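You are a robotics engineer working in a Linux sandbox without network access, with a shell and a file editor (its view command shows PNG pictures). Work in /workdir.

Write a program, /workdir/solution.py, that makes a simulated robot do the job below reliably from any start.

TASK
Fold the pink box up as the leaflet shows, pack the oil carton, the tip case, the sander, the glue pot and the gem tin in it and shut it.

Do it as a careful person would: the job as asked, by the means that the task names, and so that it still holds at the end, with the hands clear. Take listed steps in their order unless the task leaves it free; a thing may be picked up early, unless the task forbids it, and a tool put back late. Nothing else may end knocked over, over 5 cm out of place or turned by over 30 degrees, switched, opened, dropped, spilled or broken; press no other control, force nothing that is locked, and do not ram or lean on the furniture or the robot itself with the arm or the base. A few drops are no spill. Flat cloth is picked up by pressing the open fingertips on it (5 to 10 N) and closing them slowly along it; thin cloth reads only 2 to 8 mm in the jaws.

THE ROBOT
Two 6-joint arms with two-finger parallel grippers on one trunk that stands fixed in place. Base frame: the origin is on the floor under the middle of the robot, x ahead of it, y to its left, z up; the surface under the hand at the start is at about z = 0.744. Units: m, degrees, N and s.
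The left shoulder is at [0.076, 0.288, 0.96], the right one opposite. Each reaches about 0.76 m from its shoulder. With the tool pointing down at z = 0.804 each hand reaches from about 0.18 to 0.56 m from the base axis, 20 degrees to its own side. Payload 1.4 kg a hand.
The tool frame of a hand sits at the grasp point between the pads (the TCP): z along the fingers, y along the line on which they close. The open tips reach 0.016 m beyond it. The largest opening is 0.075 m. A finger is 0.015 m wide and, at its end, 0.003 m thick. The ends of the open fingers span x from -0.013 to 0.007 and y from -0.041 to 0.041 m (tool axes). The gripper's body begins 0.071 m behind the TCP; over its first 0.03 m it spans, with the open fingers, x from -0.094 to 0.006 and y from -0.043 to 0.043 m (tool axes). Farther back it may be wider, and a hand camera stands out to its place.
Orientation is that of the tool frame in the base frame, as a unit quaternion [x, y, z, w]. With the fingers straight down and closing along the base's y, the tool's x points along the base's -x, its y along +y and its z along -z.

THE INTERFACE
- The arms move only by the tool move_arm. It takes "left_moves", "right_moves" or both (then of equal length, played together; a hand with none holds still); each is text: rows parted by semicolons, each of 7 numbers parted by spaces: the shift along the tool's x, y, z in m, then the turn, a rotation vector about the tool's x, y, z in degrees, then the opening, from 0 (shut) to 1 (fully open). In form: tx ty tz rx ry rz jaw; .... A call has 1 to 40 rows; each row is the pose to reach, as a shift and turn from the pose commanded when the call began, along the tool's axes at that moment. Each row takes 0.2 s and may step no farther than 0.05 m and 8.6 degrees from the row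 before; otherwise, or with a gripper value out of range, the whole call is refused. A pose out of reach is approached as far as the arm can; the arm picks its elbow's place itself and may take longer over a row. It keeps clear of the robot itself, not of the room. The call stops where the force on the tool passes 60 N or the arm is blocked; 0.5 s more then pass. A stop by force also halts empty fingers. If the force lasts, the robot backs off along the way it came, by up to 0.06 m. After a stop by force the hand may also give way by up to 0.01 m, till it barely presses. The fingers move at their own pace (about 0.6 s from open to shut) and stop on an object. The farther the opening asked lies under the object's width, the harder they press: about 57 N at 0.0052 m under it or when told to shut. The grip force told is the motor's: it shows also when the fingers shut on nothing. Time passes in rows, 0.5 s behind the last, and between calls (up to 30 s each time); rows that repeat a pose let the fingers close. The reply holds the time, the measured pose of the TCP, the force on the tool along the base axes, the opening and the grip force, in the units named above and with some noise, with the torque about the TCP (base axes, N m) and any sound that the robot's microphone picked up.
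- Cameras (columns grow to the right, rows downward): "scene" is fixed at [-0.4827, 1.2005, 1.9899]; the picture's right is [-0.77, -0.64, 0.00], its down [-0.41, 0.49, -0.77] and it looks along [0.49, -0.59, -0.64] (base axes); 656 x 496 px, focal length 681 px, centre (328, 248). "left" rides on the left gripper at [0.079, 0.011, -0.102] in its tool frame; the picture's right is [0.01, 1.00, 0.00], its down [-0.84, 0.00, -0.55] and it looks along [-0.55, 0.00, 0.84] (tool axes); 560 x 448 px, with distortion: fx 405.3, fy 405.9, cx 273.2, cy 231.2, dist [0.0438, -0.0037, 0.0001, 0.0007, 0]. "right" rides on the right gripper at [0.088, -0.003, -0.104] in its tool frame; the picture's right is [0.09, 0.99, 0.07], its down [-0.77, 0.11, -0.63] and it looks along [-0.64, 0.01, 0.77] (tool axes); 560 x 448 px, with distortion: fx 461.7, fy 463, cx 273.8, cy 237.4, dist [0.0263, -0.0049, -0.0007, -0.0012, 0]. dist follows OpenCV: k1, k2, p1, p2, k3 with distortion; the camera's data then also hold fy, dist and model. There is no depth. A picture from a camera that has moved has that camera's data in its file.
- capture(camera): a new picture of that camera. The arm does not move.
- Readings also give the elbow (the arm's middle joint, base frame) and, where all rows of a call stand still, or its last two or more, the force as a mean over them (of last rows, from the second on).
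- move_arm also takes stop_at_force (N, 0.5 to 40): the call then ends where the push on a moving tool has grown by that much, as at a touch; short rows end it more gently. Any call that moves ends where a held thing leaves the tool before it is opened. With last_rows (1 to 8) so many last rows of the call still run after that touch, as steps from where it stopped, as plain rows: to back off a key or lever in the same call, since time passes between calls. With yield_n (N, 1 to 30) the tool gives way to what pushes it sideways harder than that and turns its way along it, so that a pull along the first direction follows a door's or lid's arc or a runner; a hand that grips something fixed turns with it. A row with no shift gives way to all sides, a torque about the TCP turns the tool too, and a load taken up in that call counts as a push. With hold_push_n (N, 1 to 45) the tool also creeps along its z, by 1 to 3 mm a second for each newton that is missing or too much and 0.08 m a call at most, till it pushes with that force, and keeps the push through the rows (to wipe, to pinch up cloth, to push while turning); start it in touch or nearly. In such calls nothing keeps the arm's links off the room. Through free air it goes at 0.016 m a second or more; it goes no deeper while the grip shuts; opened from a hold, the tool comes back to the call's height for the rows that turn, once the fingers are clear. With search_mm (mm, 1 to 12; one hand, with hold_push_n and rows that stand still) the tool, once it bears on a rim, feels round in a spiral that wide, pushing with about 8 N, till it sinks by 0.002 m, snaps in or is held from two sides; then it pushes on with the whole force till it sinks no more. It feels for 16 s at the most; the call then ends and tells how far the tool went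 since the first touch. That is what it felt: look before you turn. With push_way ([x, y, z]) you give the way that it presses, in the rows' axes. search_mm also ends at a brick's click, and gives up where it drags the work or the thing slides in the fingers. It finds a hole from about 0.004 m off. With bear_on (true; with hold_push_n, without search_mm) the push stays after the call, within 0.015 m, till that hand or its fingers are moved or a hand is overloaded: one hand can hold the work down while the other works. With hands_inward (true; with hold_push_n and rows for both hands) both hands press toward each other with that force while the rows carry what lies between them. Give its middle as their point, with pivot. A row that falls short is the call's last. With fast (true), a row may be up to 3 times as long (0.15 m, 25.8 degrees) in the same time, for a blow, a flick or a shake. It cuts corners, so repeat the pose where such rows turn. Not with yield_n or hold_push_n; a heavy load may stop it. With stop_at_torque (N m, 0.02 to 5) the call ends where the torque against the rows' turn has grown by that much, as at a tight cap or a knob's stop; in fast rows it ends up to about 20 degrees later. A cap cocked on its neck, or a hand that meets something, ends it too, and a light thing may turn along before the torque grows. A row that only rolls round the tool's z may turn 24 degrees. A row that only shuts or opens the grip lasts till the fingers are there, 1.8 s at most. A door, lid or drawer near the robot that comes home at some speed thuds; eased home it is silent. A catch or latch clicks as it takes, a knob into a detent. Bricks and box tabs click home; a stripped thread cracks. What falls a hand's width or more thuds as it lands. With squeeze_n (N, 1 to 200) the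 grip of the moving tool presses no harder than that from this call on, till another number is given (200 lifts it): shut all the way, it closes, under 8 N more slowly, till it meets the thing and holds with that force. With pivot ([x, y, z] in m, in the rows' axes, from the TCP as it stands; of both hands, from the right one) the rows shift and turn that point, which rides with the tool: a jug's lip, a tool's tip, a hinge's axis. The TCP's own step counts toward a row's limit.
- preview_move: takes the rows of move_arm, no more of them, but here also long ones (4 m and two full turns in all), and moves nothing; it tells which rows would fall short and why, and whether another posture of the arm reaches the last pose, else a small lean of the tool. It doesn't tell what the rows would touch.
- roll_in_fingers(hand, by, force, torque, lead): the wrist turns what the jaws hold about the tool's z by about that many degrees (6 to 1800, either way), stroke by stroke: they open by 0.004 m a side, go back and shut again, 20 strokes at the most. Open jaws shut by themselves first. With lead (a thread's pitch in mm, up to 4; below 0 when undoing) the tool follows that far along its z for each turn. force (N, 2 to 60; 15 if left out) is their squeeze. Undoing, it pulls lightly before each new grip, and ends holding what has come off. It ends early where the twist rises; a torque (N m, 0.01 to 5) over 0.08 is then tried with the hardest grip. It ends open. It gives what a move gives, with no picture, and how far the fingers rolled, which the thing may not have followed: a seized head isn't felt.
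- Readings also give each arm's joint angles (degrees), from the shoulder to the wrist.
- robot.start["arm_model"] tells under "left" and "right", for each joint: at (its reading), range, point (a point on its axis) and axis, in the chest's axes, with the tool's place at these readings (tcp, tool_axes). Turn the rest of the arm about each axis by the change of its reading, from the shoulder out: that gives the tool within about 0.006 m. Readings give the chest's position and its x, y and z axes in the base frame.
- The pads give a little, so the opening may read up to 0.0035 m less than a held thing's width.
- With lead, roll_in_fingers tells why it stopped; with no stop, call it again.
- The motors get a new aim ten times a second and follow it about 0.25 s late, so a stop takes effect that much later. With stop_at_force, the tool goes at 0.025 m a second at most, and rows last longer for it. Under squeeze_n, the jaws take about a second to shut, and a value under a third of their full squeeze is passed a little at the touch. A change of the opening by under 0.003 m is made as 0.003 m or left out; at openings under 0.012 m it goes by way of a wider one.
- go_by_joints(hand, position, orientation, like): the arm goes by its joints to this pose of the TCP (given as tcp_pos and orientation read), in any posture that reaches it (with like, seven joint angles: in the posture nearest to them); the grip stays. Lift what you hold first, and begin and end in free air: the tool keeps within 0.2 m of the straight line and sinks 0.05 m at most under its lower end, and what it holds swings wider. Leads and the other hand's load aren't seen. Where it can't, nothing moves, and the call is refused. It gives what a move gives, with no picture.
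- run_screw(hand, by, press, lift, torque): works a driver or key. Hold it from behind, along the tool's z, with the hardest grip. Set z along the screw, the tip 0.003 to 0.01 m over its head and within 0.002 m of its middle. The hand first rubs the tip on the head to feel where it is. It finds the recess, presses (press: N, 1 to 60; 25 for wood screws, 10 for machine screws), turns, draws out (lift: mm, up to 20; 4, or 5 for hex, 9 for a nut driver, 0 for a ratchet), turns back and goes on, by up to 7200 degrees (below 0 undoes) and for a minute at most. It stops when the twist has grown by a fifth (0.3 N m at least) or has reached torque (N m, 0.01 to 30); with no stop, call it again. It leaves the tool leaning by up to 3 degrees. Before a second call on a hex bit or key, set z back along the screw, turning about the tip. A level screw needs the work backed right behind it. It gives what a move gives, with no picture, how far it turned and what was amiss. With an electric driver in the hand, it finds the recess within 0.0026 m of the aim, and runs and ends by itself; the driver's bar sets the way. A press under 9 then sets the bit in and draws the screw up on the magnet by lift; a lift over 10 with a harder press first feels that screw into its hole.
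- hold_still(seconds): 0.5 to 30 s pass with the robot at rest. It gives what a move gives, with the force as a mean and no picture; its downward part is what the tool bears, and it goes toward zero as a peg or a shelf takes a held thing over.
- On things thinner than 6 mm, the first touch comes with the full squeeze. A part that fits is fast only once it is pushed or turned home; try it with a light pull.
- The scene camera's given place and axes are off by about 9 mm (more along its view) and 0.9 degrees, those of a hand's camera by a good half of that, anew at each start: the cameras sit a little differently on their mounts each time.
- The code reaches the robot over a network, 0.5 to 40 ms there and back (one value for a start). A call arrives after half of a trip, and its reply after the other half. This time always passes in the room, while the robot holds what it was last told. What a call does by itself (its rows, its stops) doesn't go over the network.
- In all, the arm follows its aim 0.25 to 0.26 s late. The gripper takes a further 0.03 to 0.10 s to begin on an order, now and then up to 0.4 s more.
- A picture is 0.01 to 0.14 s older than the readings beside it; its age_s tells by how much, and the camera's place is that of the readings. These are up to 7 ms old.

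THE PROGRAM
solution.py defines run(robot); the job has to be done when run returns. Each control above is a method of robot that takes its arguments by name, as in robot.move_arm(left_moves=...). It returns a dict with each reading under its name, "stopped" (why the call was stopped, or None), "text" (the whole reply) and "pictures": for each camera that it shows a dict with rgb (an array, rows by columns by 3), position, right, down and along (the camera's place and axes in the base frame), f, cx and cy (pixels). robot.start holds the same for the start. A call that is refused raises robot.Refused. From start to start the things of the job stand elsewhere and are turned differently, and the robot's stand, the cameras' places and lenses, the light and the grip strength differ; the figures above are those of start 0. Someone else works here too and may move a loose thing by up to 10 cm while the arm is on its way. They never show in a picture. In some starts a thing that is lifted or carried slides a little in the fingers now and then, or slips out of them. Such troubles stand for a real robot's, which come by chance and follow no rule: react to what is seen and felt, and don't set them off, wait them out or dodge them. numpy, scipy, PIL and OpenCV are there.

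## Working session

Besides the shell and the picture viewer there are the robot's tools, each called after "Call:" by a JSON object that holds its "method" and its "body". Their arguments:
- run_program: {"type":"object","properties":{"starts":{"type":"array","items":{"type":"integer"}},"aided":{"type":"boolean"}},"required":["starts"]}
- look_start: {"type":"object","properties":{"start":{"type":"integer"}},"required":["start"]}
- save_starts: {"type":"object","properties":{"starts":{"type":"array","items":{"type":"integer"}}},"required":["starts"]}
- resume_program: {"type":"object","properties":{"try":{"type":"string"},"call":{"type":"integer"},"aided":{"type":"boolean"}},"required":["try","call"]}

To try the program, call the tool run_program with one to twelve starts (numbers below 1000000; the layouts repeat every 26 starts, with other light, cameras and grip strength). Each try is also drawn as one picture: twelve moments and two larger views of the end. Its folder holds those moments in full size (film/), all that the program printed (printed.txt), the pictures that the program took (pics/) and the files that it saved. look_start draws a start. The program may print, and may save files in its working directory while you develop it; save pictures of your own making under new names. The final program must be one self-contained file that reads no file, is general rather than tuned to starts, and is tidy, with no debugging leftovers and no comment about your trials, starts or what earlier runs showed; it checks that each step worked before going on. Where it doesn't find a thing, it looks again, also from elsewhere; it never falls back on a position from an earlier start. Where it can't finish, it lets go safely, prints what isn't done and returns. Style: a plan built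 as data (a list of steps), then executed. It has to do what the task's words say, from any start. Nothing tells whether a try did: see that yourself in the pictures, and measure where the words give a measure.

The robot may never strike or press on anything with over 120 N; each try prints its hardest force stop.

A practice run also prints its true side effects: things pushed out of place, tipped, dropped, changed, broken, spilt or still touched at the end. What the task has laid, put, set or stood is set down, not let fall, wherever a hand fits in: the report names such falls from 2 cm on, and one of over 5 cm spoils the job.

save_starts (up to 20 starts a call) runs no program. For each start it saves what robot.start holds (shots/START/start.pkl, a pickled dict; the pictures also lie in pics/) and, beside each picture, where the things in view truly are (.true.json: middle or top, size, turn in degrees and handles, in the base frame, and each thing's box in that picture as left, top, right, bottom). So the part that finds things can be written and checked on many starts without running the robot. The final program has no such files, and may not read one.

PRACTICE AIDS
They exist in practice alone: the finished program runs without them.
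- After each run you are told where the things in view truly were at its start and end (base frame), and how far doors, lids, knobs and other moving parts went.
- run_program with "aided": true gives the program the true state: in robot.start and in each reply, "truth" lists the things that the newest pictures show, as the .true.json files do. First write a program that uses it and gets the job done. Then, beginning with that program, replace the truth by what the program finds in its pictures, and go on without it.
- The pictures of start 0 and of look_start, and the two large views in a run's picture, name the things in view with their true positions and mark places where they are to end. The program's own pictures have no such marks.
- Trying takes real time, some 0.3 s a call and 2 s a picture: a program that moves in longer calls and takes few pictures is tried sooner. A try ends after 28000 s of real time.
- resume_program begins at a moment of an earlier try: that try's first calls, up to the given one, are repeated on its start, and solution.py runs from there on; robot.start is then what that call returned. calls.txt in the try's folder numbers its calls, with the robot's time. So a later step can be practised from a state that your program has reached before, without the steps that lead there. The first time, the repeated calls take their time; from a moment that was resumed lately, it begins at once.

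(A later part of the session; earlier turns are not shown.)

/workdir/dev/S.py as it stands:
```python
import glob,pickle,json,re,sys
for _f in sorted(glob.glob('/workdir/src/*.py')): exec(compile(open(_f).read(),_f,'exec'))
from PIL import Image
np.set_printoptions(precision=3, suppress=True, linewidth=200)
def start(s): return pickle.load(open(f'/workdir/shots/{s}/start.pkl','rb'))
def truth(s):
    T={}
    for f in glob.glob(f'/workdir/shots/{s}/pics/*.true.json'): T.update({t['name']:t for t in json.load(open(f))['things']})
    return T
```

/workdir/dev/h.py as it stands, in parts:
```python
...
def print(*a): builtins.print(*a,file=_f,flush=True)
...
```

```bash
cd /workdir && cat src/h_find.py src/m_shut.py
```

```text
CELL = 0.004
XS, YS = np.arange(-0.05, 1, CELL), np.arange(-0.7, 0.8, CELL)  # the map of the table
IN_REACH = np.outer(abs(XS - 0.46) < 0.28, abs(YS) < 0.55)


def table_map(views, images, height):
    """Mean of what the views show of a level plane; 0 where none sees it."""
    sums, counts = np.sum([[view.from_above(np.float32(np.nan_to_num(layer) * view.free), XS, YS, height) for layer in (image, 1)]
                           for view, image in zip(views, images)], 0)
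    return sums / np.maximum(counts, 1)


def match_outline(votes, outlines, turns, allowed=IN_REACH):
    """The allowed place and turn at which flat outlines best cover a map's votes, and the mean contrast there."""
    half, found = int(max(np.linalg.norm(o, axis=1).max() for o in outlines) / CELL) + 5, []
    for turn in turns:
        inside = np.zeros((2 * half + 1, 2 * half + 1), np.float32)
        for outline in outlines:
            cv2.fillPoly(inside, [np.int32(((outline @ rot(Z, turn).T)[:, 1::-1] / CELL + half).round())], 1)
        around = cv2.dilate(inside, np.ones((9, 9))) - inside
        score = cv2.filter2D(votes, -1, inside / inside.sum() - around / around.sum()) * allowed
        i, k = np.unravel_index(score.argmax(), score.shape)
        found.append((score[i, k], XS[i], YS[k], turn))
    return max(found)


def find_blank(views, near=None):
    """How well the views show the flat blank, anywhere or near a guess, and where."""
    turns, allowed = range(-180, 180, 4), IN_REACH & (np.hypot(XS[:, None], YS) < 0.65)
    if near:
        turns, allowed = near.turn + np.arange(-10, 11, 2), np.hypot(XS[:, None] - near.origin[0], YS - near.origin[1]) < 0.08
    votes = table_map(views, [view.card for view in views], TABLE)
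    score, x, y, turn = match_outline(votes, [panel.outline for panel in PANELS.values()], turns, allowed)
    return score, Box(np.array([x, y, TABLE + CARD / 2]), turn)


def face_blank(views, blank):
    """The blank's two ends look alike. Returns it the right way round, and as each view shows it."""
    ends = np.vstack([panel.outline for panel in PANELS.values()])[:, 0]
    turned = Box(blank.place("floor", (ends.min() + ends.max()) * X), wrap(blank.turn + 180))
    _, shown, blank = max(((*zip(*(find_blank([view], guess) for view in views)), guess) for guess in (blank, turned)),
                          key=lambda entry: sum(entry[0]))
    return blank, shown


def find_board(views, table):
    """The blue-grey board, as a block as high as the goods on it."""
    images = []
    for view in views:
        blue = view.logs[..., 2] - view.logs[..., 0]
        wood = np.nanpercentile(view.from_above(np.where(view.free, blue, np.nan), XS[90:200], YS[60:280], table), 30)
        images.append(np.clip((blue - wood - 0.3) / 0.15, -1, 1))
    votes, corners = table_map(views, images, table + BOARD) * IN_REACH, np.array([X + Y, Y - X, -X - Y, X - Y])
    (score, x, y, turn), size = max((match_outline(votes, [corners * size], range(0, 180, 3)), size)
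                                    for size in ([length, 0.058, 0] for length in (0.138, 0.148, 0.158)))
    size = np.add(size, [0.003, 0.003, 0])
    return Block(rot(Z, turn), np.array([x, y, table]), -size, size + (BOARD + GOOD) * Z) if score > 0.5 else None


def find_edge(views, box):
    """The table's near edge, where its brightness ends: x ahead of the robot's middle, and slope."""
    images = []
    for view in views:
        red = view.logs[..., 0]
        wood = np.nanmedian(view.from_above(np.where(view.free, red, np.nan), XS[90:200], YS[60:280], box.origin[2]))
        images.append(np.clip((red - wood + 0.45) / 0.1, -1, 1) * (view.render(box) == 0))
    beyond = np.cumsum(table_map(views, images, box.origin[2]), 0)
    ahead, slope = grid(np.arange(0.1, box.origin[0] - 0.07, CELL), np.arange(-0.2, 0.21, 0.02))
    columns = np.flatnonzero(abs(YS - 0.15) < 0.45)
    rows = np.searchsorted(XS, ahead[:, None] + slope[:, None] * YS[columns])
    best = (beyond[rows + 6, columns] - 2 * beyond[rows, columns] + beyond[rows - 6, columns]).sum(1).argmax()
    return ahead[best], slope[best]


def find_towel(views, box):
    """The pink heap to the right of the blank, if there is one."""
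    pink = table_map(views, [view.card for view in views], box.origin[2]) > 0.3
    heaps = cv2.findContours(cv2.morphologyEx(np.uint8(pink), cv2.MORPH_OPEN, np.ones((5, 5))),
                             cv2.RETR_EXTERNAL, cv2.CHAIN_APPROX_SIMPLE)[0]
    for heap in sorted(heaps, key=cv2.contourArea, reverse=True):
        (x, y), size, turn = cv2.minAreaRect(np.float32(np.c_[XS[heap[:, 0, 1]], YS[heap[:, 0, 0]]]))
        if min(size) > 0.08 and x > 0.3 and y < box.origin[1] - 0.15:
            half = np.r_[size, 0] / 2
            return {"towel": Block(rot(Z, turn), np.array([x, y, box.origin[2]]), -half, half + 0.03 * Z)}
    return {}


def find_leaflet(views, table):
    """The leaflet's sheet and foot, found by its three rows of four pink drawings."""
    x, y, turn = grid(np.arange(0.38, 0.8, 0.008), np.arange(0.2, 0.85, 0.008), range(-30, 31, 5))
    lean, (across, up) = rot(Y, 28), grid(0.101 * np.arange(-1.5, 2), [0.048, 0.135, 0.222])
    spots = np.c_[0 * up, across, up] + np.array([0 * Y, 0.05 * Y, -0.05 * Y, 0.045 * Z, -0.045 * Z])[:, None]
    places, score = np.c_[x, y, 0 * x + table], 0
    for view in views:
        pixels = view.pixels(np.einsum("nij,skj->snki", rot(Z, turn) @ lean, spots) + places[:, None])
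        pink = view.sample(cv2.blur(view.pink, (5, 5)), pixels)
        contrast = np.clip(pink[0] - np.sort(pink[1:], 0)[2], -0.05, 0.05) * view.sample(view.free, pixels[0])
        score = score + contrast.mean(1)
    best = np.argmax(score)
    if score[best] < 0.015:
        return None
    frame, low = rot(Z, turn[best]), np.array([0, -0.21, 0])
    return {"leaflet": Block(frame @ lean, places[best], low, np.array([0.01, 0.21, 0.3])),
            "leaflet's foot": Block(frame, places[best], low, np.array([0.195, 0.21, 0.01]))}


@dataclass
class Good:
    """A thing to pack: the middle of its underside, the heading of its length, its length and its width."""

    origin: np.ndarray
    turn: float
    length: float
    width: float

    @property
    def round(self):
        return self.length == self.width

    def near(self, other):
        return np.linalg.norm(self.origin - other.origin) < 0.02 and abs(wrap(self.turn - other.turn, 180)) < 15

    @property
    def block(self):
        half = np.array([self.length, self.width, 0]) / 2 * (0.9 if self.round else 1)
        return Block(rot(Z, self.turn), self.origin, -half, half + GOOD * Z)

    @property
    def corners(self):
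        block = self.block
        return np.c_[tuple(grid(*zip(block.low, block.high)))] @ block.turn.T + self.origin


BOARD, GOOD = 0.007, 0.017  # heights of the board and of the goods
CUBOIDS = {  # length, width, and how strongly a pixel's log colours show the thing's hue
    "oil carton": (0.070, 0.030, lambda r, g, b: np.minimum(1.4 * (g - r), 1.8 * (g - b))),
    "tip case": (0.068, 0.034, lambda r, g, b: np.minimum(b - g, 0.65 * (b - r))),
    "sander": (0.060, 0.025, lambda r, g, b: np.min([1.2 * (r - g), g - b, 0.38 * (r - b)], 0)),
}


def patches(image, levels):
    """Hulls of a picture's patches that lie above each of these levels."""
    image = cv2.morphologyEx(image, cv2.MORPH_CLOSE, np.ones((3, 3)))
    for level in levels:
        for contour in cv2.findContours(np.uint8(image > level), cv2.RETR_LIST, cv2.CHAIN_APPROX_SIMPLE)[0]:
            if cv2.contourArea(contour, True) < -300:
                yield cv2.convexHull(contour)[:, 0]


def find_cuboid(view, name, floor):
    """A coloured thing's footprint is where its outline, taken at its top and at its foot, overlaps."""
    length, width, hue = CUBOIDS[name]
    logs = view.logs + 5 * np.maximum(view.logs - np.log(255), 0)  # a clipped colour is brighter than it reads
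    shade, found = hue(*logs.transpose(2, 0, 1)) * view.free, []
    for hull in patches(shade, np.geomspace(0.04, 0.6, 24)):
        height = floor(view.on_level(hull.mean(0), TABLE + GOOD))
        area, common = cv2.intersectConvexConvex(*(np.float32(view.on_level(hull, z)[:, :2] * 1000)
                                                   for z in (height + GOOD, height)))
        if area < 500:
            continue
        a, b, c, _ = cv2.boxPoints(cv2.minAreaRect(common)) / 1000
        short, long = sorted((b - a, c - b), key=np.linalg.norm)
        good = Good(np.r_[(a + c) / 2, height], heading(long), np.linalg.norm(long), np.linalg.norm(short))
        if abs(good.length - length) < 0.013 and abs(good.width - width) < 0.01:
            drawn = cv2.fillConvexPoly(np.zeros_like(view.free), cv2.convexHull(np.int32(view.pixels(good.corners).round())), 1)
            rim, around = drawn > cv2.erode(drawn, np.ones((5, 5))), cv2.dilate(drawn, np.ones((7, 7))) > drawn
            ranks = np.array([10, 15, 20, 30, 45, 60, 80])
            contrast = np.mean(np.percentile(shade[rim], ranks) - np.percentile(shade[around], 100 - ranks))
            if contrast > 0.085 and view.free[around].mean() > 0.8:
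                found.append((contrast, good))
    return [(name, good) for _, good in sorted(found, key=lambda pair: pair[0])]


def find_tins(view, floor):
    """The things with a round white label: the glue pot is black around it, the gem tin golden."""
    ring, found = rot(Z, np.arange(0, 360, 10))[:, :, 0], []
    for hull in patches(view.logs.min(2) * view.free, np.arange(4.5, 5.5, 0.08)):
        height = floor(view.on_level(hull.mean(0), TABLE + GOOD))
        label = np.float32(view.on_level(hull, height + GOOD)[:, :2] * 1000)
        middle, radius = cv2.minEnclosingCircle(label)
        roundness, at = cv2.contourArea(label) / (np.pi * radius ** 2), np.r_[np.divide(middle, 1000), height]
        if roundness > 0.87 and 11 < radius < 18:
            rings = view.pixels(at + GOOD * Z + ring * (radius + np.array([-4, 0, 1, 2, 3]))[:, None, None] / 1000)
            green, blue = (view.sample(view.logs[..., k], rings, 1) for k in (1, 2))
            green, blue = green[1:] - np.median(green[0]), blue[1:] - np.median(blue[0])
            golden, dark = np.percentile((green - blue)[:3].max(0), 60), -np.median(green.min(0))
            if golden + dark > 0.4:
                found.append((roundness, "gem tin" if golden > 0.14 * dark else "glue pot", Good(at, 0, 0.035, 0.035)))
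    found.sort(key=lambda entry: entry[0])
    return [(name, good) for k, (_, name, good) in enumerate(found)
            if all(np.linalg.norm(good.origin - better.origin) > 0.02 for *_, better in found[k + 1:])]


def find_goods(view, floor):
    """Names and sightings of things, the best last; floor gives the height on which a thing lies at a place."""
    return sum((find_cuboid(view, name, floor) for name in CUBOIDS), find_tins(view, floor))


SHUT = {"back wall": 88, "lid": 92, "flap": 88}


def on_lid(opening, along, above=0, push=(0, 0), gap=45, slant=30):
    """The inner fingertip on the lid, at a distance from its crease; the outer one hangs before the flap."""
    back, down = rot(Z, -opening)[:2, 0], -rot(Z, -opening)[:2, 1]
    return Row((153.2, 48.3) - along * back - (above + 1.5) * down, slant - opening, gap, push @ np.array([back, down]), 1)


def tuck_draft(box, hand):
    """One hand swings the lid over and then backs the box up. The other stops the box from sliding,
    then takes the lid over and tucks the flap in."""
    def swing(angles, push=0, off=4, along=25):
        place, normal = riding(angles, [48.3, along], off)
        return Row(place, max(42, 124 - sum(angles)), 0, push * normal)

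    def stop(place, push=0):
        return Row(place, 42, 0, (push, 0))

    wall, lid, flap = (box.angles[name] for name in COVER)
    over, ajar = swing((90, 76), 1.5, along=80), min(180 - wall - lid, 21)
    moments = [  # back wall, lid and flap; the hand behind; the hand in front
        ((wall, lid, flap), swing((wall, lid), off=40, along=50), stop((-45, 75))),
        ((wall, lid, flap), swing((wall, lid), off=15, along=35), stop((-15, 25))),
        ((wall, lid, flap), swing((wall, lid), along=30), stop((-4, 25))),
        ((65, 47, flap), swing((65, 47), 2), stop((-4, 25), 1)),
        ((80, 53, flap), swing((80, 53), 3.5), stop((-4, 25), 1.5)),
        ((90, 66, flap), swing((90, 64), 5.5), stop((-4, 25), 1.5)),
        ((90, 72, flap), swing((90, 79), 2.5, along=80), stop((-4, 22), 2)),
        ((90, 70, flap), over, stop((-40, 60))),
        ((90, 70, flap), over, on_lid(23, 150, 45, slant=40)),
        ((90, 70, flap), over, on_lid(23, 126, 20, slant=35)),
        ((90, 70, flap), over, on_lid(ajar, 126)),
        ((86, 72, flap), swing((90, 76), off=30, along=65), on_lid(ajar, 126)),
        ((86, 72, flap), stop((-28, 80)), on_lid(ajar, 126)),
        ((86, 72, flap), stop((-32, 36)), on_lid(ajar, 126)),
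        ((86, 72, flap), stop((-7, 36)), on_lid(ajar, 126)),
        ((86, 72, flap), stop((-7, 36)), on_lid(ajar, 115)),
        ((86, 72, 90), stop((-7, 36), 2.5), on_lid(ajar, 105, 0, (3.5, 0))),
        ((86, 72, 108), stop((-7, 36), 4), on_lid(ajar, 98, 1, (5, 0))),
        ((86, 84, 105), stop((-7, 36), 4), on_lid(10.5, 98, 1, (5, 0.5))),
        ((86, 84, 95), stop((-7, 36), 1), on_lid(10.5, 98, 0, (1.5, 1), 49, 13)),
        ((86, 84, 95), stop((-7, 36)), on_lid(9, 98, 0, (0, 1), 75, 8)),
        ((86, 90, 92), stop((-17, 36)), on_lid(1.5, 98, 0, (0, 1), 75, 2)),
        ((86, 90, 92), stop((-45, 75)), on_lid(3, 110, 60, gap=75, slant=20)),
    ]
    states, behind, before = zip(*moments)
    return [box.folded(dict(zip(COVER, state))) for state in states], [
        across(hand, box, "front wall", before, (*FRONT, *FRONT_EARS, "lid", "flap"), range(-30, 31, 10)),
        across(OTHER[hand], box, "back wall", behind, (*BACK, "left back ear", "right back ear"), range(-60, 61, 15), (-20, 0, 20))]


def bear_down(rig, hand, aims, least, most):
    """Go to these aims; the hand presses harder and harder until it has come down to its own. Returns the push."""
    for push in range(max(least, 0), most + 1):
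        rig.move({**aims, hand: replace(aims[hand], force=aims[hand].force - push * Z)}, 0.04, 3)
        if rig.where(hand)[2] < aims[hand].at[2] + 0.0005:
            break
    return push


def set_lid(job, hand, flush):
    """Ease the lid down and hold it there while its creases set. The flap's friction then keeps it shut."""
    bear_down(job.rig, hand, {hand: flush.shifted(0)}, 1, 11)
    for _ in range(2):
        job.rig.wait(30)
    job.rig.move({hand: flush.shifted(0.01 * Z)}, rows=8)


def tuck_lid(job):
    hand, before, behind = job.engage(job.stand(tuck_draft, (0.37, 0.11, 70)))
    rig, other, push = job.rig, OTHER[hand], 0
    rig.move({hand: before[:7], other: behind[:7]}, 0.06, 4)
    rig.wait(30)  # fresh creases spring so hard that they would push the box away
    along = job.box.folded({"back wall": 90, "lid": 76}).frame("lid")[0][:, 0]
    stuck = along * np.clip((rig.where(other) - behind[6].at) @ along, -0.04, 0)  # a finger that doesn't slide would drag the box
    behind[6:11] = [replace(aim, at=aim.at + stuck) for aim in behind[6:11]]
    rig.move({hand: before[6:-5], other: behind[6:-5]}, 0.06, 4)
    for front, back in zip(before[-5:-2], behind[-5:-2]):
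        push = bear_down(rig, hand, {hand: front, other: back}, push - 1, 4)
    rig.move({other: behind[-2]})
    set_lid(job, hand, before[-2])
    rig.move({hand: before[-1], other: behind[-1]})


def mend_cover(job, peak):
    """Lead the back wall, the lid and the flap to these angles and back, to set creases that have given."""
    now, rest = [job.box.angles[name] for name in COVER], (40, 36, 67)
    try:
        lead_lid(job, dict.fromkeys(HANDS, tab_grip("flap")), [*np.linspace(now, peak, 4)[1:], rest], 15, 4, (0.42, 0.15, 20))
        job.box = job.box.folded(dict(zip(COVER, rest)))
        job.look(*COVER)
    except Failed:  # it may yet be tucked in as it is
        job.recover("flap")


def shut_lid(job, _):
    def opening():
        return 180 - sum(job.box.angles[crease] for crease in BACK)

    if opening() > 60 and job.box.angles["flap"] < 56:
        mend_cover(job, (32, 20, 115))
    if opening() > 120:
        mend_cover(job, (88, 30, 52))
    if opening() > 13:
        tuck_lid(job)
    else:
        shut = job.box.folded(SHUT)
        hand, way, _ = job.engage(job.cheapest(
            ([shut] * 3, [pinning(h, shut, 3, 0, [(250, 0, 0)], "lid"), job.viewer(OTHER[h], shut.origin, 3)]) for h in HANDS))
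        set_lid(job, hand, way[2].shifted(0.003 * Z))
        job.rig.move({hand: way[0]})
    job.box = job.box.folded(SHUT)
    job.look(*BACK)
    if opening() > 25:
        job.box = job.box.folded({"back wall": 50, "lid": 50, "flap": 55})
        job.look(*COVER)
    return opening() < 4
```

```bash
cd /workdir && for s in 211 231 212 218; do echo "== $s"; cat runs/158_start$s/printed.txt; tail -2 runs/158_start$s/calls.txt | cut -c1-200; done; ls runs/158_start231; ls dev; cat dev/dry.py | head -80
```

```text
== 211
tip case: the tip case is nowhere to be seen
Not done: pack the tip case; pack the sander; pack the glue pot; pack the gem tin; shut the lid
1678 1542.3 s go_by_joints
1679 1543.0 s go_by_joints
== 231
right wing: the fingers missed the right wing
tip case: the tip case is not to be seen from close by
sander: the sander is not where it was
gem tin: the gem tin is nowhere to be seen
Not done: pack the gem tin; shut the lid
1815 1699.7 s go_by_joints
1816 1700.5 s go_by_joints
== 212
Not done: fold in the left back ear; fold and lock the front wall; raise the back wall; fold in the left wing; fold in the right wing; fold in the flap; pack the oil carton; pack the tip case; pack the sander; pack the glue pot; pack the gem tin; shut the lid
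535 650.4 s go_by_joints
536 651.2 s go_by_joints
== 218
back wall: a pose was out of reach
tip case: the tip case has slipped out
sander: the fingers missed the sander
The box is folded, packed and shut.
1054 1450.8 s capture
1055 1450.8 s capture
calls.txt
film
film.png
pics
printed.txt
solution.py
B.py
L.sh
L0.py
O.py
S.py
V.py
Z.py
board.py
board2.py
cam0.py
dry.py
e1.py
e10.py
e11.py
e12.py
e13.py
e14.py
e15.py
e16.py
e17.py
e18.py
e19.py
e2.py
e20.py
e21.py
e22.py
e23.py
e24.py
e25.py
e26.py
e27.py
e28.py
e29.py
e3.py
e30.py
e4.py
e5.py
e6.py
e60.py
e61.py
e62.py
e63.py
e64.py
e65.py
e66.py
e67.py
e7.py
e70.py
e71.py
e72.py
e73.py
e8.py
e9.py
ed.py
end.py
fit0.py
h.py
kin.py
lib0.py
mk.py
mk.sh
mont.py
off.py
pm.py
sc.py
show.sh
sum.sh
tail.py
worlds.pkl
x0.py
x1.py
x2.py
"""kinematic dry run: python3 dev/dry.py START.. ; perfect robot and eyes"""
import os,sys; os.environ['OMP_NUM_THREADS']=os.environ['OPENBLAS_NUM_THREADS']='1'
exec(open('/workdir/dev/S.py').read()); import time
class Fake:
    class Refused(Exception): pass
    def __init__(s,n): s.start=start(n); s.r={k:v for k,v in s.start.items()}; s.r.update(stopped=None,text='click')
    def move_arm(s,**kw):
        s.r=dict(s.r)
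        for h in HANDS:
            rows=kw[h+'_moves'].split(';'); v=np.array(rows[-1].split(),float); R=Rotation.from_quat(s.r[h+'_orientation'])
            s.r[h+'_tcp_pos']=s.r[h+'_tcp_pos']+R.apply(v[:3]); s.r[h+'_orientation']=(R*Rotation.from_rotvec(np.radians(v[3:6]))).as_quat(); s.r[h+'_gripper_width']=max(v[6]*.075,.0034)
        s.r['t']+=.2*len(rows)+.5; return s.r
    def hold_still(s,seconds): s.r['t']+=seconds; return s.r
    def preview_move(s,**kw): return {'text':''}
    def capture(s,camera): return s.start
def S(a,k=1,d=0): return ','.join(('%.'+str(d)+'f')%(x*k) for x in np.ravel(a))
_h=open('/workdir/dev/h.py').read(); exec(_h[_h.index('def plain('):_h.index('class Spy')])
def world(n):
    j=Job(Fake(n)); j.T=truth(n); W=fancy(pickle.load(open('/workdir/dev/worlds.pkl','rb'))[n]); j.adopt(W['box'],1)
    j.planner.obstacles,j.planner.edge=W['obst'],W['edge']; j.achieved.add('blank'); return j
def look(j,*names):
    for k in names:
        if k.endswith('side') and j.box.angles[k]<20: j.box=j.box.folded({k:40})
Job.look=look; Job.glance=look
OUT=[]; _e=Job.engage; _s=Job.shift; _r=Planner.ranking; _st=Job.stand
def ranking(p,*a):
    p.n=getattr(p,'n',0)+1; p.c=9
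    for r in _r(p,*a): p.c=r[0]; yield r
def engage(j,c): OUT.append('%s%.1f'%(list(c[2] or '-')[0][0],c[0])); return _e(j,c)
def shift(j,g): OUT.append('[%s,%.0f'%(S(g.origin[:2],100),g.turn)); _s(j,g); OUT[-1]+=']'
Planner.ranking,Job.engage,Job.shift=ranking,engage,shift
def why(j,boxes,strokes):
    c,ways=next(j.planner.ranking(boxes,strokes)); B={}; P=j.planner; print('cost %.2f'%c)
    for s in strokes:
        h=s.hand; arm=j.rig.arm[h]; out=[]; B[h]=[]
        for a,box in zip(ways[h],boxes):
            q,room=arm.inverse(*a.pose); bl=arm.balls(q,a.jaw); B[h].append(bl); cl=P.clearance(bl,box,s.touches); J=np.minimum(q-arm.limits[:,0],arm.limits[:,1]-q)
            out.append((room,J.argmin()+1 if abs(J.min()-room)<1e-6 else 0,cl.min()*1000,cl.argmin(),1000*min((k.distance(bl)-Arm.RADII).min() for k in P.BODY)))
        o=np.array(out); i,k,m=o[:,0].argmin(),o[:,2].argmin(),o[:,4].argmin()
        print('   ',h,'z',S(ways[h][1].axes[:,2],1,1),'x',S(ways[h][1].axes[:,0],1,1),'room %.0f J%d @%d'%(o[i,0],o[i,1],i),'clear %.0f ball%d @%d'%(o[k,2],o[k,3],k),'body %.0f @%d'%(o[m,4],m))
    if len(B)>1: g=P.gap(*map(np.array,B.values())); print('    gap %.0f @%d'%(g.min()*1000,g.argmin()))
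    return ways
def dry(n):
    j=world(n); t=time.time(); OUT.clear()
    for step in [s for s in PLAN[1:] if s.subject not in GOODS]:
        OUT.append('|'+''.join(w[0] for w in step.subject.upper().split()))
        try:
            for _ in range(4 if 'side' in step.subject else 1): step.attempt(j,step.subject)
        except Failed as e: OUT.append('FAIL'); j.box=j.box.folded({'back wall':49,'lid':44} if step.subject=='back wall' else dict.fromkeys(FRONT if step.subject=='front wall' else [step.subject],88))
        j.achieved.add(step.subject)
    print(n,*OUT,'n%d cpu%.0f t%.0f mb%d'%(j.planner.n,time.time()-t,j.rig.reply['t'],__import__('resource').getrusage(0).ru_maxrss/1000),flush=True)
if __name__=='__main__' and sys.argv[0].endswith('dry.py'):
    import multiprocessing as mp; mp.Pool(2).map(dry,list(map(int,sys.argv[1:])),1)
```

```bash
cd /workdir && cat dev/mk.py; cat dev/harness.py 2>/dev/null | head -220
```

```text
"""python3 dev/mk.py [RUN:CALL] ['python settings' | file.py]..."""
import sys,glob,pickle,zlib,base64,re,os
os.chdir('/workdir'); s=''.join(open(f).read() for f in sorted(glob.glob('src/*.py')))
if sys.argv[1:]!=['final']:
    s+=open('dev/h.py').read()
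    for a in sys.argv[1:]:
        if re.fullmatch(r'\w+:\d+',a):
            r,n=a.split(':'); L=pickle.load(open('runs/%s/log.pkl'%r,'rb'))
            if int(n) not in L['states']: sys.exit(str(list(L['states'])))
            s+='D.state=%r\n'%base64.b85encode(zlib.compress(pickle.dumps((int(n),L['states'][int(n)],L['start']))))
        else: s+=(open(a).read() if a.endswith('.py') else a)+'\n'
open('solution.py','w').write(s); compile(s,'solution.py','exec')
```

```bash
cd /workdir && cat dev/h.py; cat dev/ed.py; ls runs/158_start231/pics | tail -5; grep -n capture runs/158_start231/calls.txt | awk -F' ' '{print $1,$2}' | awk -F: '{print $2}' | tail -330 | head -120 | tr '\n' ';'
```

```text
# ---------------- dev harness ----------------
import builtins, pickle, time, base64, zlib, traceback
np.set_printoptions(precision=4, suppress=True, linewidth=200)
_f=open('log.txt','w')
def print(*a): builtins.print(*a,file=_f,flush=True)
def S(a,k=1,d=0): return ','.join(('%.'+str(d)+'f')%(x*k) for x in np.ravel(a))
SH={'left side':'LS','right side':'RS','left front ear':'LFE','right front ear':'RFE','left back ear':'LBE','right back ear':'RBE','front wall':'FW','wall top':'WT','inner wall':'IW','back wall':'BW','lid':'LID','left wing':'LW','right wing':'RW','flap':'FL'}
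def tname(n): return n.replace('pink box ','').replace('lid wing','wing').replace('lid flap','flap')
class D: patch=''; rej=0; previews=[]; brief=False; state=None; stop=None; verbose=(); snap=(); step=None; job=None; log=[]; states={}; then=None; tries=None
def plain(o):
    if type(o).__name__ in ('Box','Block','Aim','Good'): return ('@',type(o).__name__,{k:plain(getattr(o,k)) for k in o.__dataclass_fields__})
    if isinstance(o,dict): return {k:plain(v) for k,v in o.items()}
    return o.copy() if isinstance(o,(np.ndarray,set,list)) else o
def fancy(o):
    if isinstance(o,tuple) and len(o)==3 and isinstance(o[0],str) and o[0]=='@': return globals()[o[1]](**fancy(o[2]))
    if isinstance(o,dict): return {k:fancy(v) for k,v in o.items()}
    return o.copy() if isinstance(o,(np.ndarray,set,list)) else o
def getstate(j): return {n:{k:plain(v) for k,v in vars(o).items() if k not in ('rig','eyes','planner','robot','reply','arm','random')} for n,o in dict(j=j,rig=j.rig,eyes=j.eyes,planner=j.planner).items()}
def setstate(j,s):
    for n,o in dict(j=j,rig=j.rig,eyes=j.eyes,planner=j.planner).items(): vars(o).update(fancy(s[n]))
    for h in HANDS: j.rig.arm[h].shift=j.eyes.known[j.eyes.errors(h)][12:15]
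class Spy:
    keys=['t','chest position','chest axes']+[h+'_'+k for h in HANDS for k in 'tcp_pos,orientation,contact_force,ft_torque,gripper_width,grip_force,joint angles,elbow'.split(',')]
    def __init__(s,robot): s.r=robot; s.start=dict(robot.start); s.Refused=robot.Refused; s.last=robot.start; s.T={}; s.n=0; s.when={}; s.moved=0; s.see(robot.start)
    def see(s,r):
        for t in r.get('truth',[]): s.T[tname(t['name'])]=t; s.when[tname(t['name'])]=s.n
    def fresh(s,k): return s.when.get(k,-1)>=s.moved
    def __getattr__(s,n):
        def f(**kw):
            s.n+=1; r=getattr(s.r,n)(**kw)
            if n in ('move_arm','hold_still','go_by_joints'): s.moved=s.n
            s.see(r)
            if n=='capture': D.log.append(dict(n=s.n,h=kw['camera'],pic={k:v for k,v in r['pictures'][kw['camera']].items() if k!='rgb'},truth=r.get('truth'),read={k:v for k,v in s.last.items() if k not in('pictures','truth')},state=getstate(D.job),step=D.step))
            elif n!='preview_move':
                s.last=r
                ex=[l for l in r['text'].split('\n') if l.split(':')[0] not in s.keys and 'joints allow' not in l and 'stops so far' not in l and 'mean force' not in l]
                if ex: print('  !!',s.n,*[e[:110] for e in ex])
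            else: D.rej+='fall short' in r['text']; D.previews.append((dict(D.job.rig.sent),kw,r['text']))
            return r
        return f
def wrapm(cls,name):
    def deco(g):
        f=getattr(cls,name); setattr(cls,name,lambda *a,**k: g(f,*a,**k)); return g
    return deco
SEEN={}
def tangles(sp,est=None):
    out=[]
    for k,a in SH.items():
        t=sp.T[k]['now'] if sp.fresh(k) else None; e=est[k] if est else None
        old=SEEN.get((k,est is None),(0,0))
        if (t is not None and abs(t-old[0])>2.5) or (est and abs(e-old[1])>2.5):
            SEEN[k,est is None]=(old[0] if t is None else t,e); out.append(a+'='+('%.0f/'%e if est else '')+('?' if t is None else '%.0f'%t))
    return ' '.join(out)
@wrapm(Job,'adopt')
def _(f,j,box,share,*a):
    sp=j.rig.robot; t=sp.T.get('pink box'); d=''
    if t and sp.fresh('pink box'): d='d %s,%.1f'%(S(box.origin-t['centre'],1000),wrap(box.turn-t['yaw']-90))+(' tilt%d'%t['tilt'] if t['tilt']>1 else '')
    print('  %s v%d %.2f (%s,%.0f)'%(traceback.extract_stack()[-3].name,len(D.log),share,S(box.origin[:2],1000),box.turn),d,tangles(sp,box.angles)); return f(j,box,share,*a)
@wrapm(Job,'choose')
def _(f,p,boxes,strokes):
    r=f(p,boxes,strokes); D.costs.append(r[0]); return r
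D.costs=[]
@wrapm(Job,'stand')
def _(f,j,draft,*a):
    D.costs=[]; D.rej=0; t=time.process_time(); D.move=getattr(draft,'func',draft).__qualname__.split('.')[0]; print(' >',D.move,'#%d'%j.rig.robot.n); r=f(j,draft,*a); print('  .stand',list(r[2] or '-')[0],S(D.costs[:24],1,1).replace('inf','-'),'rej%d'%D.rej,'%.0fs'%(time.process_time()-t)); return r
D.move=None
@wrapm(Job,'shift')
def _(f,j,goal): print('  shift to',S(goal.origin[:2],1000),'%.0f'%goal.turn); m=D.move; D.move='shift'; f(j,goal); D.move=m
@wrapm(Rig,'move')
def _(f,rig,aims,*a,**k):
    if D.move not in D.verbose: return f(rig,aims,*a,**k)
    W={h:w if isinstance(w,list) else [w] for h,w in aims.items()}; box=D.job.box; B=rot(Z,box.turn); sp=rig.robot
    for i in range(max(map(len,W.values()))):
        f(rig,{h:w[min(i,len(w)-1)] for h,w in W.items()},*a,**k)
        for c in D.snap: sp.capture(camera=list(W)[0] if c=='hand' else c)
        if D.brief: print('    ',S((rig.where(list(W)[0])-rig.aim[list(W)[0]].about(TIP).at)@B,1000),tangles(sp),'\\'); continue
        print('    %d'%sp.n,*['%s %s e%s g%.1f'%(h[0],S((rig.aim[h].about(TIP).at-box.origin)@B,1000),S((rig.where(h,rig.aim[h].point)-rig.aim[h].at)@B,1000),rig.gap(h)*1000) for h in W],tangles(sp))
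@wrapm(Rig,'travel')
def _(f,rig,route,aims):
    f(rig,route,aims)
    for h in aims:
        e=rig.where(h)-rig.aim[h].about(TIP).at
        if np.linalg.norm(e)>0.012: print('  off',h,S(e,1000))
_sight=sight
def sight(j,views):
    seen=_sight(j,views); sp=j.rig.robot; o=[]
    for k,g in seen.items():
        t=sp.T.get(k); b=sp.T.get('pink box')
        o.append(k[:3]+(' %s,%.0f'%(S((g.origin-t['centre'])[:2],1000),0 if g.round else wrap(g.turn-t['yaw'],180)) if t and sp.fresh(k) else ' ('+S(g.origin[:2],1000)+')'))
        if floor_at(j,g.origin)==j.planner.table+CARD: o.append('IN '+S(((g.origin-j.box.origin)@rot(Z,j.box.turn))[:2],1000))
    print('  sight v%d'%len(D.log),*o); return seen
@wrapm(Job,'expect')
def _(f,j,hand,*a):
    if not .0018<j.rig.gap(hand)<.0025: print('    gap %.1f'%(j.rig.gap(hand)*1000),'\\')
    f(j,hand,*a)
@wrapm(Rig,'gap')
def _(f,rig,hand):
    if traceback.extract_stack(limit=3)[0].name in ('crimp_tab','lock_front'): print('    gap %.1f'%(f(rig,hand)*1000),S(rig.where(hand)-rig.aim[hand].at,1000))
    return f(rig,hand)
@wrapm(Rig,'settle')
def _(f,rig,hand,aims,*a):
    r=f(rig,hand,aims,*a); print('    settle',S(rig.aim[hand].at-aims[-1].at,1000),'e',S(-r,1000),'\\'); return r
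def mark(j): D.states[j.rig.robot.n]=getstate(j)
@wrapm(Job,'look')
def _(f,j,*a,**k): f(j,*a,**k); mark(j)
def run(robot):
    sp=Spy(robot)
    if D.state:
        n,st,start=pickle.loads(zlib.decompress(base64.b85decode(D.state))); sp.n=n; now=sp.start; sp.start=start
    j=D.job=Job(sp)
    if D.state: j.rig.reply=now; setstate(j,st); exec(D.patch)
    try:
        for step in PLAN:
            if step.subject==D.stop: break
            if step.subject in j.achieved: continue
            D.step=step.subject; mark(j); print('==',step.subject,'#%d t%.0f cpu%.0f'%(sp.n,sp.last['t'],time.process_time()))
            if not carry_out(j,replace(step,tries=D.tries or step.tries)): print('GAVE UP',step.subject); j.let_go(); D.then=None; break
        mark(j); print('== end #%d t%.0f cpu%.0f'%(sp.n,sp.last['t'],time.process_time()))
        if D.then: D.then(j); mark(j); print('== then #%d'%sp.n)
    except Exception: print(traceback.format_exc()[-700:])
    start={k:({c:{a:b for a,b in p.items() if a!='rgb'} for c,p in v.items()} if k=='pictures' else v) for k,v in sp.start.items() if k!='truth'}
    pickle.dump(dict(previews=D.previews,log=D.log,states=D.states,start=start),open('log.pkl','wb'))
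@wrapm(Rig,'where')
def _(f,rig,hand,*a):
    r=f(rig,hand,*a)
    if traceback.extract_stack(limit=3)[0].name=='catch_side' and rig.aim[hand].force[:2].any(): print('    at',S((r-rig.aim[hand].at)@rot(Z,D.job.box.turn),1000),'\\')
    return r
def sub(f,a,b):
    import glob; f=glob.glob('/workdir/src/'+f+'_*.py')[0] if len(f)==1 else f
    s=open(f).read(); assert s.count(a)==1,(f,a,s.count(a)); open(f,'w').write(s.replace(a,b))
def redef(f,name,new):
    import glob,re; f=glob.glob('/workdir/src/'+f+'_*.py')[0] if len(f)==1 else f
    s=open(f).read(); m=re.search(r'^( *)(def|class) '+name+r'\b',s,re.M); ind=len(m[1])
    e=re.compile(r'\n+(?= {0,%d}\S)'%ind).search(s,m.end()); j=e.start() if e else len(s.rstrip('\n'))
    open(f,'w').write(s[:m.start()]+new.strip('\n')+s[j:] if new else s[:m.start()].rstrip('\n')+s[j:])
972_left.png
973_right.json
973_right.png
974_scene.json
974_scene.png
1151 1417.2;1152 1417.3;1153 1417.3;1157 1419.8;1158 1419.8;1159 1419.8;1163 1422.3;1164 1422.3;1165 1422.4;1172 1428.0;1173 1428.1;1174 1428.1;1178 1434.1;1179 1434.2;1180 1434.2;1184 1437.5;1185 1437.6;1186 1437.6;1190 1439.5;1191 1439.5;1192 1439.5;1196 1442.2;1197 1442.2;1198 1442.3;1202 1444.3;1203 1444.4;1204 1444.4;1208 1446.7;1209 1446.7;1210 1446.7;1214 1449.2;1215 1449.2;1216 1449.3;1220 1451.3;1221 1451.4;1222 1451.4;1226 1454.3;1227 1454.3;1228 1454.4;1232 1456.2;1233 1456.2;1234 1456.3;1238 1458.9;1239 1459.0;1240 1459.0;1244 1461.1;1245 1461.1;1246 1461.1;1250 1463.4;1251 1463.5;1252 1463.5;1256 1465.9;1257 1466.0;1258 1466.0;1262 1468.0;1263 1468.1;1264 1468.1;1268 1471.0;1269 1471.1;1270 1471.1;1274 1473.0;1275 1473.0;1276 1473.0;1280 1475.7;1281 1475.7;1282 1475.8;1286 1477.8;1287 1477.9;1288 1477.9;1292 1480.2;1293 1480.2;1294 1480.2;1298 1482.7;1299 1482.7;1300 1482.8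;1304 1484.8;1305 1484.9;1306 1484.9;1310 1487.8;1311 1487.9;1312 1487.9;1316 1489.8;1317 1489.9;1318 1489.9;1322 1492.7;1323 1492.7;1324 1492.8;1328 1494.9;1329 1494.9;1330 1495.0;1334 1497.3;1335 1497.3;1336 1497.4;1340 1499.9;1341 1500.0;1342 1500.0;1346 1502.1;1347 1502.2;1348 1502.2;1352 1505.2;1353 1505.3;1354 1505.3;1358 1507.2;1359 1507.3;1360 1507.3;1364 1510.0;1365 1510.1;1366 1510.1;1370 1512.2;1371 1512.3;1372 1512.3;1376 1514.6;1377 1514.7;1378 1514.7;1382 1517.2;1383 1517.3;1384 1517.3;1388 1519.4;1389 1519.5;1390 1519.5;
```

```bash
cd /workdir && cat src/g_eyes.py
```

```text
def screws(axes, points):
    """Motions that turn about these axes, as shift of the origin and turn."""
    return np.c_[np.cross(points, axes), axes]


class Eyes:
    """Takes pictures and fits the box to them. Each fit also improves what is known of the cameras.

    A camera's errors: six joint offsets (rad), shift (m) and turn (rad) on its mount, shift of
    the arm's foot, and the width (pixels) by which pink bleeds over an edge."""

    CAMERAS = (*HANDS, "scene")
    ENOUGH, SURE = 0.45, 0.6  # shares of the edges that a usable and a good fit explain
    HAND_ERRORS = np.r_[0.015, 0.02, 0.02, 0.035, 0.035, 0.035, [0.004] * 3, [0.006] * 3, [0.004] * 3, 0.5]
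    SCENE_ERRORS = np.r_[[0.001] * 6, [0.008] * 3, [0.01] * 3, [0.001] * 3, 0.5]
    JITTER = np.r_[0.0015, 0.002, 0.002, 0.004, 0.004, 0.004, [0.0003] * 3, [0.0005] * 6, 0.3]  # anew in each picture

    def __init__(self, rig):
        self.rig, self.mount = rig, {}
        for camera in self.CAMERAS:
            picture = rig.robot.start["pictures"][camera]
            place, axes = rig.reading(camera) if camera in HANDS else (np.zeros(3), np.eye(3))
            lens = unrotvec(rotvec(np.array([picture["right"], picture["down"], picture["along"]]).T))
            self.mount[camera] = (picture["position"] - place) @ axes, axes.T @ lens
        self.known = np.r_[np.zeros(48), TABLE]  # the cameras' errors, then the table's height
        self.weights = np.diag(np.r_[self.HAND_ERRORS, self.HAND_ERRORS, self.SCENE_ERRORS, 0.008] ** -2)
        self.level = {}  # for each camera, the pinkness that parts card from table

    def errors(self, camera):
        return slice(16 * self.CAMERAS.index(camera), 16 * self.CAMERAS.index(camera) + 16)

    def seat(self, view, errors):
        """Give a view the pose that these errors mean; return the motion that each of them makes."""
        place, axes, joints = np.zeros(3), np.eye(3), np.zeros((6, 6))
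        if view.camera in HANDS:
            arm, q = self.rig.arm[view.camera], view.q + np.degrees(errors[:6])
            (place, axes), joints = arm.forward(q), screws(*arm.hinges(q))
            place = place - arm.shift
        shift, turn = self.mount[view.camera]
        view.place, view.axes = place + errors[12:15] + axes @ (shift + errors[6:9]), axes @ unrotvec(errors[9:12]) @ turn
        return np.vstack([joints, np.c_[axes.T, np.zeros((3, 3))], screws(axes.T, view.place), np.eye(3, 6)])

    def take(self, camera):
        rig = self.rig
        picture = rig.robot.capture(camera=camera)["pictures"][camera]
        view = View(camera, picture, rig.joints(camera) if camera in HANDS else None)
        self.seat(view, self.known[self.errors(camera)])
        for h in HANDS:
            view.hide(rig.arm[h].balls(rig.joints(h) + rig.offset[h], rig.gap(h) / OPENING))
        self.tint(view)
        return view

    def tint(self, view):
        """Mark a view's pixels from 1 for card to -1 for anything else."""
        level = self.level.get(view.camera)
        if level is None:
            x, y = grid(np.arange(0.3, 0.8, 0.01), np.arange(-0.4, 0.5, 0.01))
            pixels = view.pixels(np.c_[x, y, np.full(len(x), self.known[-1])])
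            values = view.sample(view.pink, pixels)[view.sample(view.free, pixels) > 0]
            level = np.percentile(values, 20) + 0.05 if len(values) else 0.06
        view.card = np.clip((view.pink - level) / 0.06, -1, 1).astype(np.float32)

    def see_fingertips(self, hand, views):
        """Correct a camera's seat by where its pictures show the tips of the open fingers."""
        view, mount = copy(views[0]), slice(self.errors(hand).start + 6, self.errors(hand).start + 12)
        brightest = np.exp(np.max([v.logs.mean(2) for v in views], 0))

        def expected(errors, z=0.016):
            view.place, view.axes = self.mount[hand][0] + errors[:3], unrotvec(errors[3:]) @ self.mount[hand][1]
            return view.pixels(np.array([[0.0055, side * 0.0397, z] for side in (1, -1)]))

        seen, span = [], np.arange(-40, 40, 0.5)
        for at, root in zip(expected(self.known[mount]), expected(self.known[mount], 0)):
            window = at + span[:, None, None] * unit(at - root) + span[:, None] * (unit(at - root) @ [[0, 1], [-1, 0]])
            shades = view.sample(brightest, window, 1)
            parts = cv2.connectedComponents(np.uint8(shades < np.percentile(shades, [1, 70]).mean()))[1]
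            finger = parts == np.bincount(parts[0], parts[0] > 0).argmax()
            top = np.flatnonzero(finger.sum(1) > 2).max(initial=0)
            if not (6 < top < len(span) - 3 and 0 < finger[top - 6].sum() < 36):
                return
            seen += list(window[top, round(np.flatnonzero(finger[top - 6]).mean())])
        rows = np.zeros((4, len(self.known)))
        rows[:, mount] = approx_fprime(self.known[mount], lambda errors: expected(errors).ravel(), 1e-5)
        self.weights += rows.T @ rows
        self.known += np.linalg.solve(self.weights, rows.T @ (seen - expected(self.known[mount]).ravel()))

    def learn_levels(self, views, box, ranks=(25, 70)):
        """Part card from table halfway between these percentiles of the pinkness on the box and around it."""
        for camera in {view.camera for view in views}:
            inside, outside = [], []
            for view in (view for view in views if view.camera == camera):
                near = cv2.blur((view.render(box) > 0).astype(np.float32), (9, 9))
                around = cv2.dilate(near, np.ones((25, 25))) > 0.01
                inside += list(view.pink[(near > 0.99) & (view.free > 0)][::7])
                outside += list(view.pink[around & (near < 0.01) & (view.free > 0)][::3])
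            if min(len(inside), len(outside)) > 200:
                self.level[camera] = 0.55 * np.percentile(inside, ranks[0]) + 0.45 * np.percentile(outside, ranks[1])
        for view in views:
            self.tint(view)

    @staticmethod
    def likeliest(views, boxes):
        """The box that agrees best with the views; without good reason, the creases stay as in the first."""
        return max(boxes, key=lambda box: sum(view.agreement(box) for view in views)
                   - sum(abs(box.angles[name] - boxes[0].angles[name]) for name in PANELS) / 2)

    def scan(self, views, box, *names):
        tries = [box.folded(dict(zip(names, angles))) for angles in zip(*grid(*[range(-45, 110, 5 * len(names))] * len(names)))]
        return self.likeliest(views, [box] + [b for b in tries if b.possible(names)])

    def relocate(self, views, box):
        """Roughly where a box has got to that was moved far."""
        shifts = np.arange(-0.12, 0.13, 0.03)
        return self.likeliest(views, [box.nudged(by, ()) for by in zip(*grid(shifts, shifts, range(-60, 61, 15)))])

    def search(self, views, box, names):
        """Move the box and the named creases until it agrees best with the views."""
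        steps = np.diag([0.002, 0.002, 1] + [2] * len(names))
        pairs = [steps[3 + k] - steps[3 + names.index(PANELS[name].parent)]
                 for k, name in enumerate(names) if PANELS[name].parent in names]
        if names == FRONT:
            box = self.scan(views, box, *names)
        for size in (8, 4, 2, 1):
            for name in names if size > 2 else ():
                box = self.scan(views, box, name)
            for _ in range(4):
                before = box
                for step in (*steps, *pairs):
                    tries = [box.nudged(sign * size * step, names) for sign in (1, -1)]
                    box = self.likeliest(views, [box] + [b for b in tries if b.possible(names)])
                if box is before:
                    break
        return box

    def fit(self, views, box, names=(), reaches=(10, 6, 4, 3), shown=()):
        """Lay the box's edges on those in the views. Returns it and the share of edge points that fit.

        If it is roughly known where each view shows the box, the first round goes by that."""
        start = np.r_[self.known, np.zeros(3 + len(names) + 16 * len(views))]
        prior = block_diag(self.weights, np.diag(np.r_[0.02, 0.02, 5.0, [6] * len(names), np.tile(self.JITTER, len(views))] ** -2))
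        state, own = start.copy(), 52 + len(names)

        def current():
            return replace(box, origin=np.r_[box.origin[:2], state[48] + CARD / 2]).nudged(state[49:own], names)

        for reach in reaches:
            now, rows, misses = current(), [np.zeros((0, len(state)))], [np.zeros(0)]
            creases = {n: screws([now.frame(n)[0] @ PANELS[n].hinge], now.place(n, PANELS[n].crease))[0] for n in names}
            for k, view in enumerate(views):
                lasting, passing = self.errors(view.camera), slice(own + 16 * k, own + 16 * k + 16)
                errors = state[lasting] + state[passing]
                motions = np.zeros((len(state), 7))
                motions[lasting] = motions[passing] = block_diag(-self.seat(view, errors), 1)
                motions[48:51, :3] = Z, X, Y
                motions[51, :6] = np.radians(screws([Z], now.origin))
                for name, flat, normals in view.edges(now):
                    for i, crease in enumerate(names):
                        motions[52 + i, :6] = np.radians(creases[crease]) * (crease in lineage(name))
                    points = now.place(name, flat)
                    at = view.pixels(points)
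                    slope = ((view.pixels(points[:, None] + 1e-4 * np.eye(3)) - at[:, None]) * normals[:, None]).sum(2) / 1e-4
                    rows.append(np.c_[slope, np.cross(points, slope), np.ones(len(at))] @ motions.T)
                    misses.append(((view.pixels(shown[k].place(name, flat)) - at) * normals).sum(1) if shown
                                  else view.nearest_edge(at + errors[15] * normals, normals, reach))
            rows, misses, shown = np.vstack(rows), np.concatenate(misses), ()
            count, rows, misses = len(rows), rows[np.isfinite(misses)], misses[np.isfinite(misses)]
            step = np.zeros(len(state))
            for scale in (reach, reach / 2, reach / 3, reach / 4):
                trust = 3 / reach ** 2 / (1 + ((misses - rows @ step) / scale) ** 2)
                weights = prior + rows.T @ (trust[:, None] * rows)
                step = np.linalg.solve(weights, rows.T @ (trust * misses) + prior @ (start - state))
            state += step
        share = (np.abs(misses - rows @ step) < 1.5).sum() / max(count, 40)
        if share > self.SURE:
            self.known, self.weights = state[:49], np.linalg.inv(np.linalg.inv(weights)[:49, :49])
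            for h in HANDS:
                errors = self.known[self.errors(h)]
                self.rig.offset[h], self.rig.arm[h].shift = np.degrees(errors[:6]), errors[12:15]
        return current(), share
```

```bash
cd /workdir && cat dev/pm.py; python3 - <<'E'
import re
L=[l.split() for l in open('runs/158_start231/calls.txt')]
k=0; out=[]; prev=0
for l in L:
    if l[3]=='capture':
        k+=1
        if int(l[0])-prev>12 and float(l[1])>950: out.append((l[0],l[1],k))
        prev=int(l[0])
print(out)
E
ls runs/158_start231/pics | head -8
```

```text
"""python3 dev/pm.py RUN_START cols scale name... : montage of named pictures"""
import sys,numpy as np,cv2
from PIL import Image
cols=int(sys.argv[2]); sc=float(sys.argv[3]); T=[]
for n in sys.argv[4:]:
    im=np.array(Image.open('/workdir/runs/%s/pics/%s.png'%(sys.argv[1],n)).convert('RGB'))
    if 'scene' in n: im=cv2.resize(im[110:350,150:450],(560,448))
    im=cv2.resize(im,None,fx=sc,fy=sc,interpolation=cv2.INTER_AREA); cv2.putText(im,n,(2,14),0,.5,(255,0,0),2); T.append(im)
T+=[T[0]*0]*(-len(T)%cols)
Image.fromarray(np.vstack([np.hstack(T[k:k+cols]) for k in range(0,len(T),cols)])).save('/workdir/tmp/a.png')
[('733', '991.6', 194), ('781', '1056.2', 203), ('834', '1112.3', 221), ('856', '1145.5', 225), ('882', '1171.7', 228), ('945', '1236.5', 248), ('993', '1266.0', 251), ('1039', '1296.0', 264), ('1060', '1325.4', 268), ('1086', '1362.1', 275), ('1115', '1400.6', 282)]
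000_left.json
000_left.png
000_right.json
000_right.png
000_scene.json
000_scene.png
001_scene.json
001_scene.png
```

```bash
cd /workdir && ls runs/158_start231/pics | grep png | awk -F_ '$1>=222 && $1<=290' | tr '\n' ' '; python3 dev/pm.py 158_start231 3 .7 $(ls runs/158_start231/pics | grep png | awk -F_ '($1>=228 && $1<=229)||($1>=275 && $1<=276)||($1>=282 && $1<=283)' | sed 's/.png//')
```

```text
224_left.png 225_right.png 226_scene.png 231_left.png 232_right.png 233_scene.png 243_left.png 244_right.png 245_scene.png 252_left.png 253_right.png 254_scene.png 265_left.png 266_right.png 267_scene.png Traceback (most recent call last):
  File "/workdir/dev/pm.py", line 9, in <module>
    T+=[T[0]*0]*(-len(T)%cols)
        ~^^^
IndexError: list index out of range
```

View /workdir/tmp/a.png

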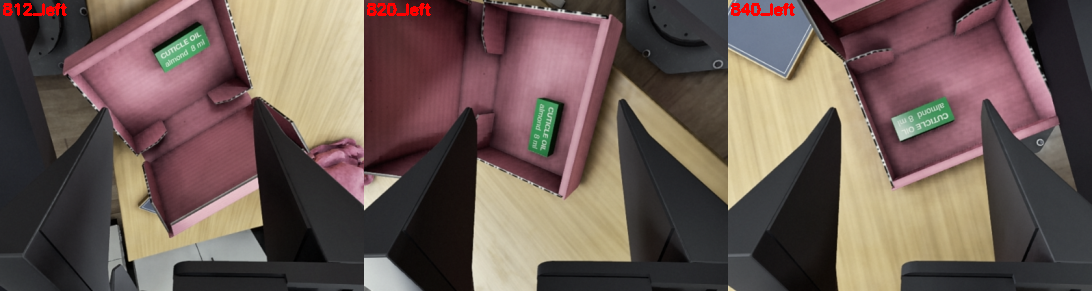

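```bash
cd /workdir && ls runs/158_start231/pics | grep png | awk -F_ '$1>=268 && $1<=340' | tr '\n' ' '; python3 dev/pm.py 158_start231 3 .7 265_left 266_right $(ls runs/158_start231/pics | grep png | grep -v scene| awk -F_ '$1>=283 && $1<=400' | head -4 | sed 's/.png//')
```

```text
298_left.png 299_right.png 300_scene.png 311_left.png 312_right.png 313_scene.png 323_left.png 324_right.png 325_scene.png 330_left.png 331_right.png 332_scene.png 
```

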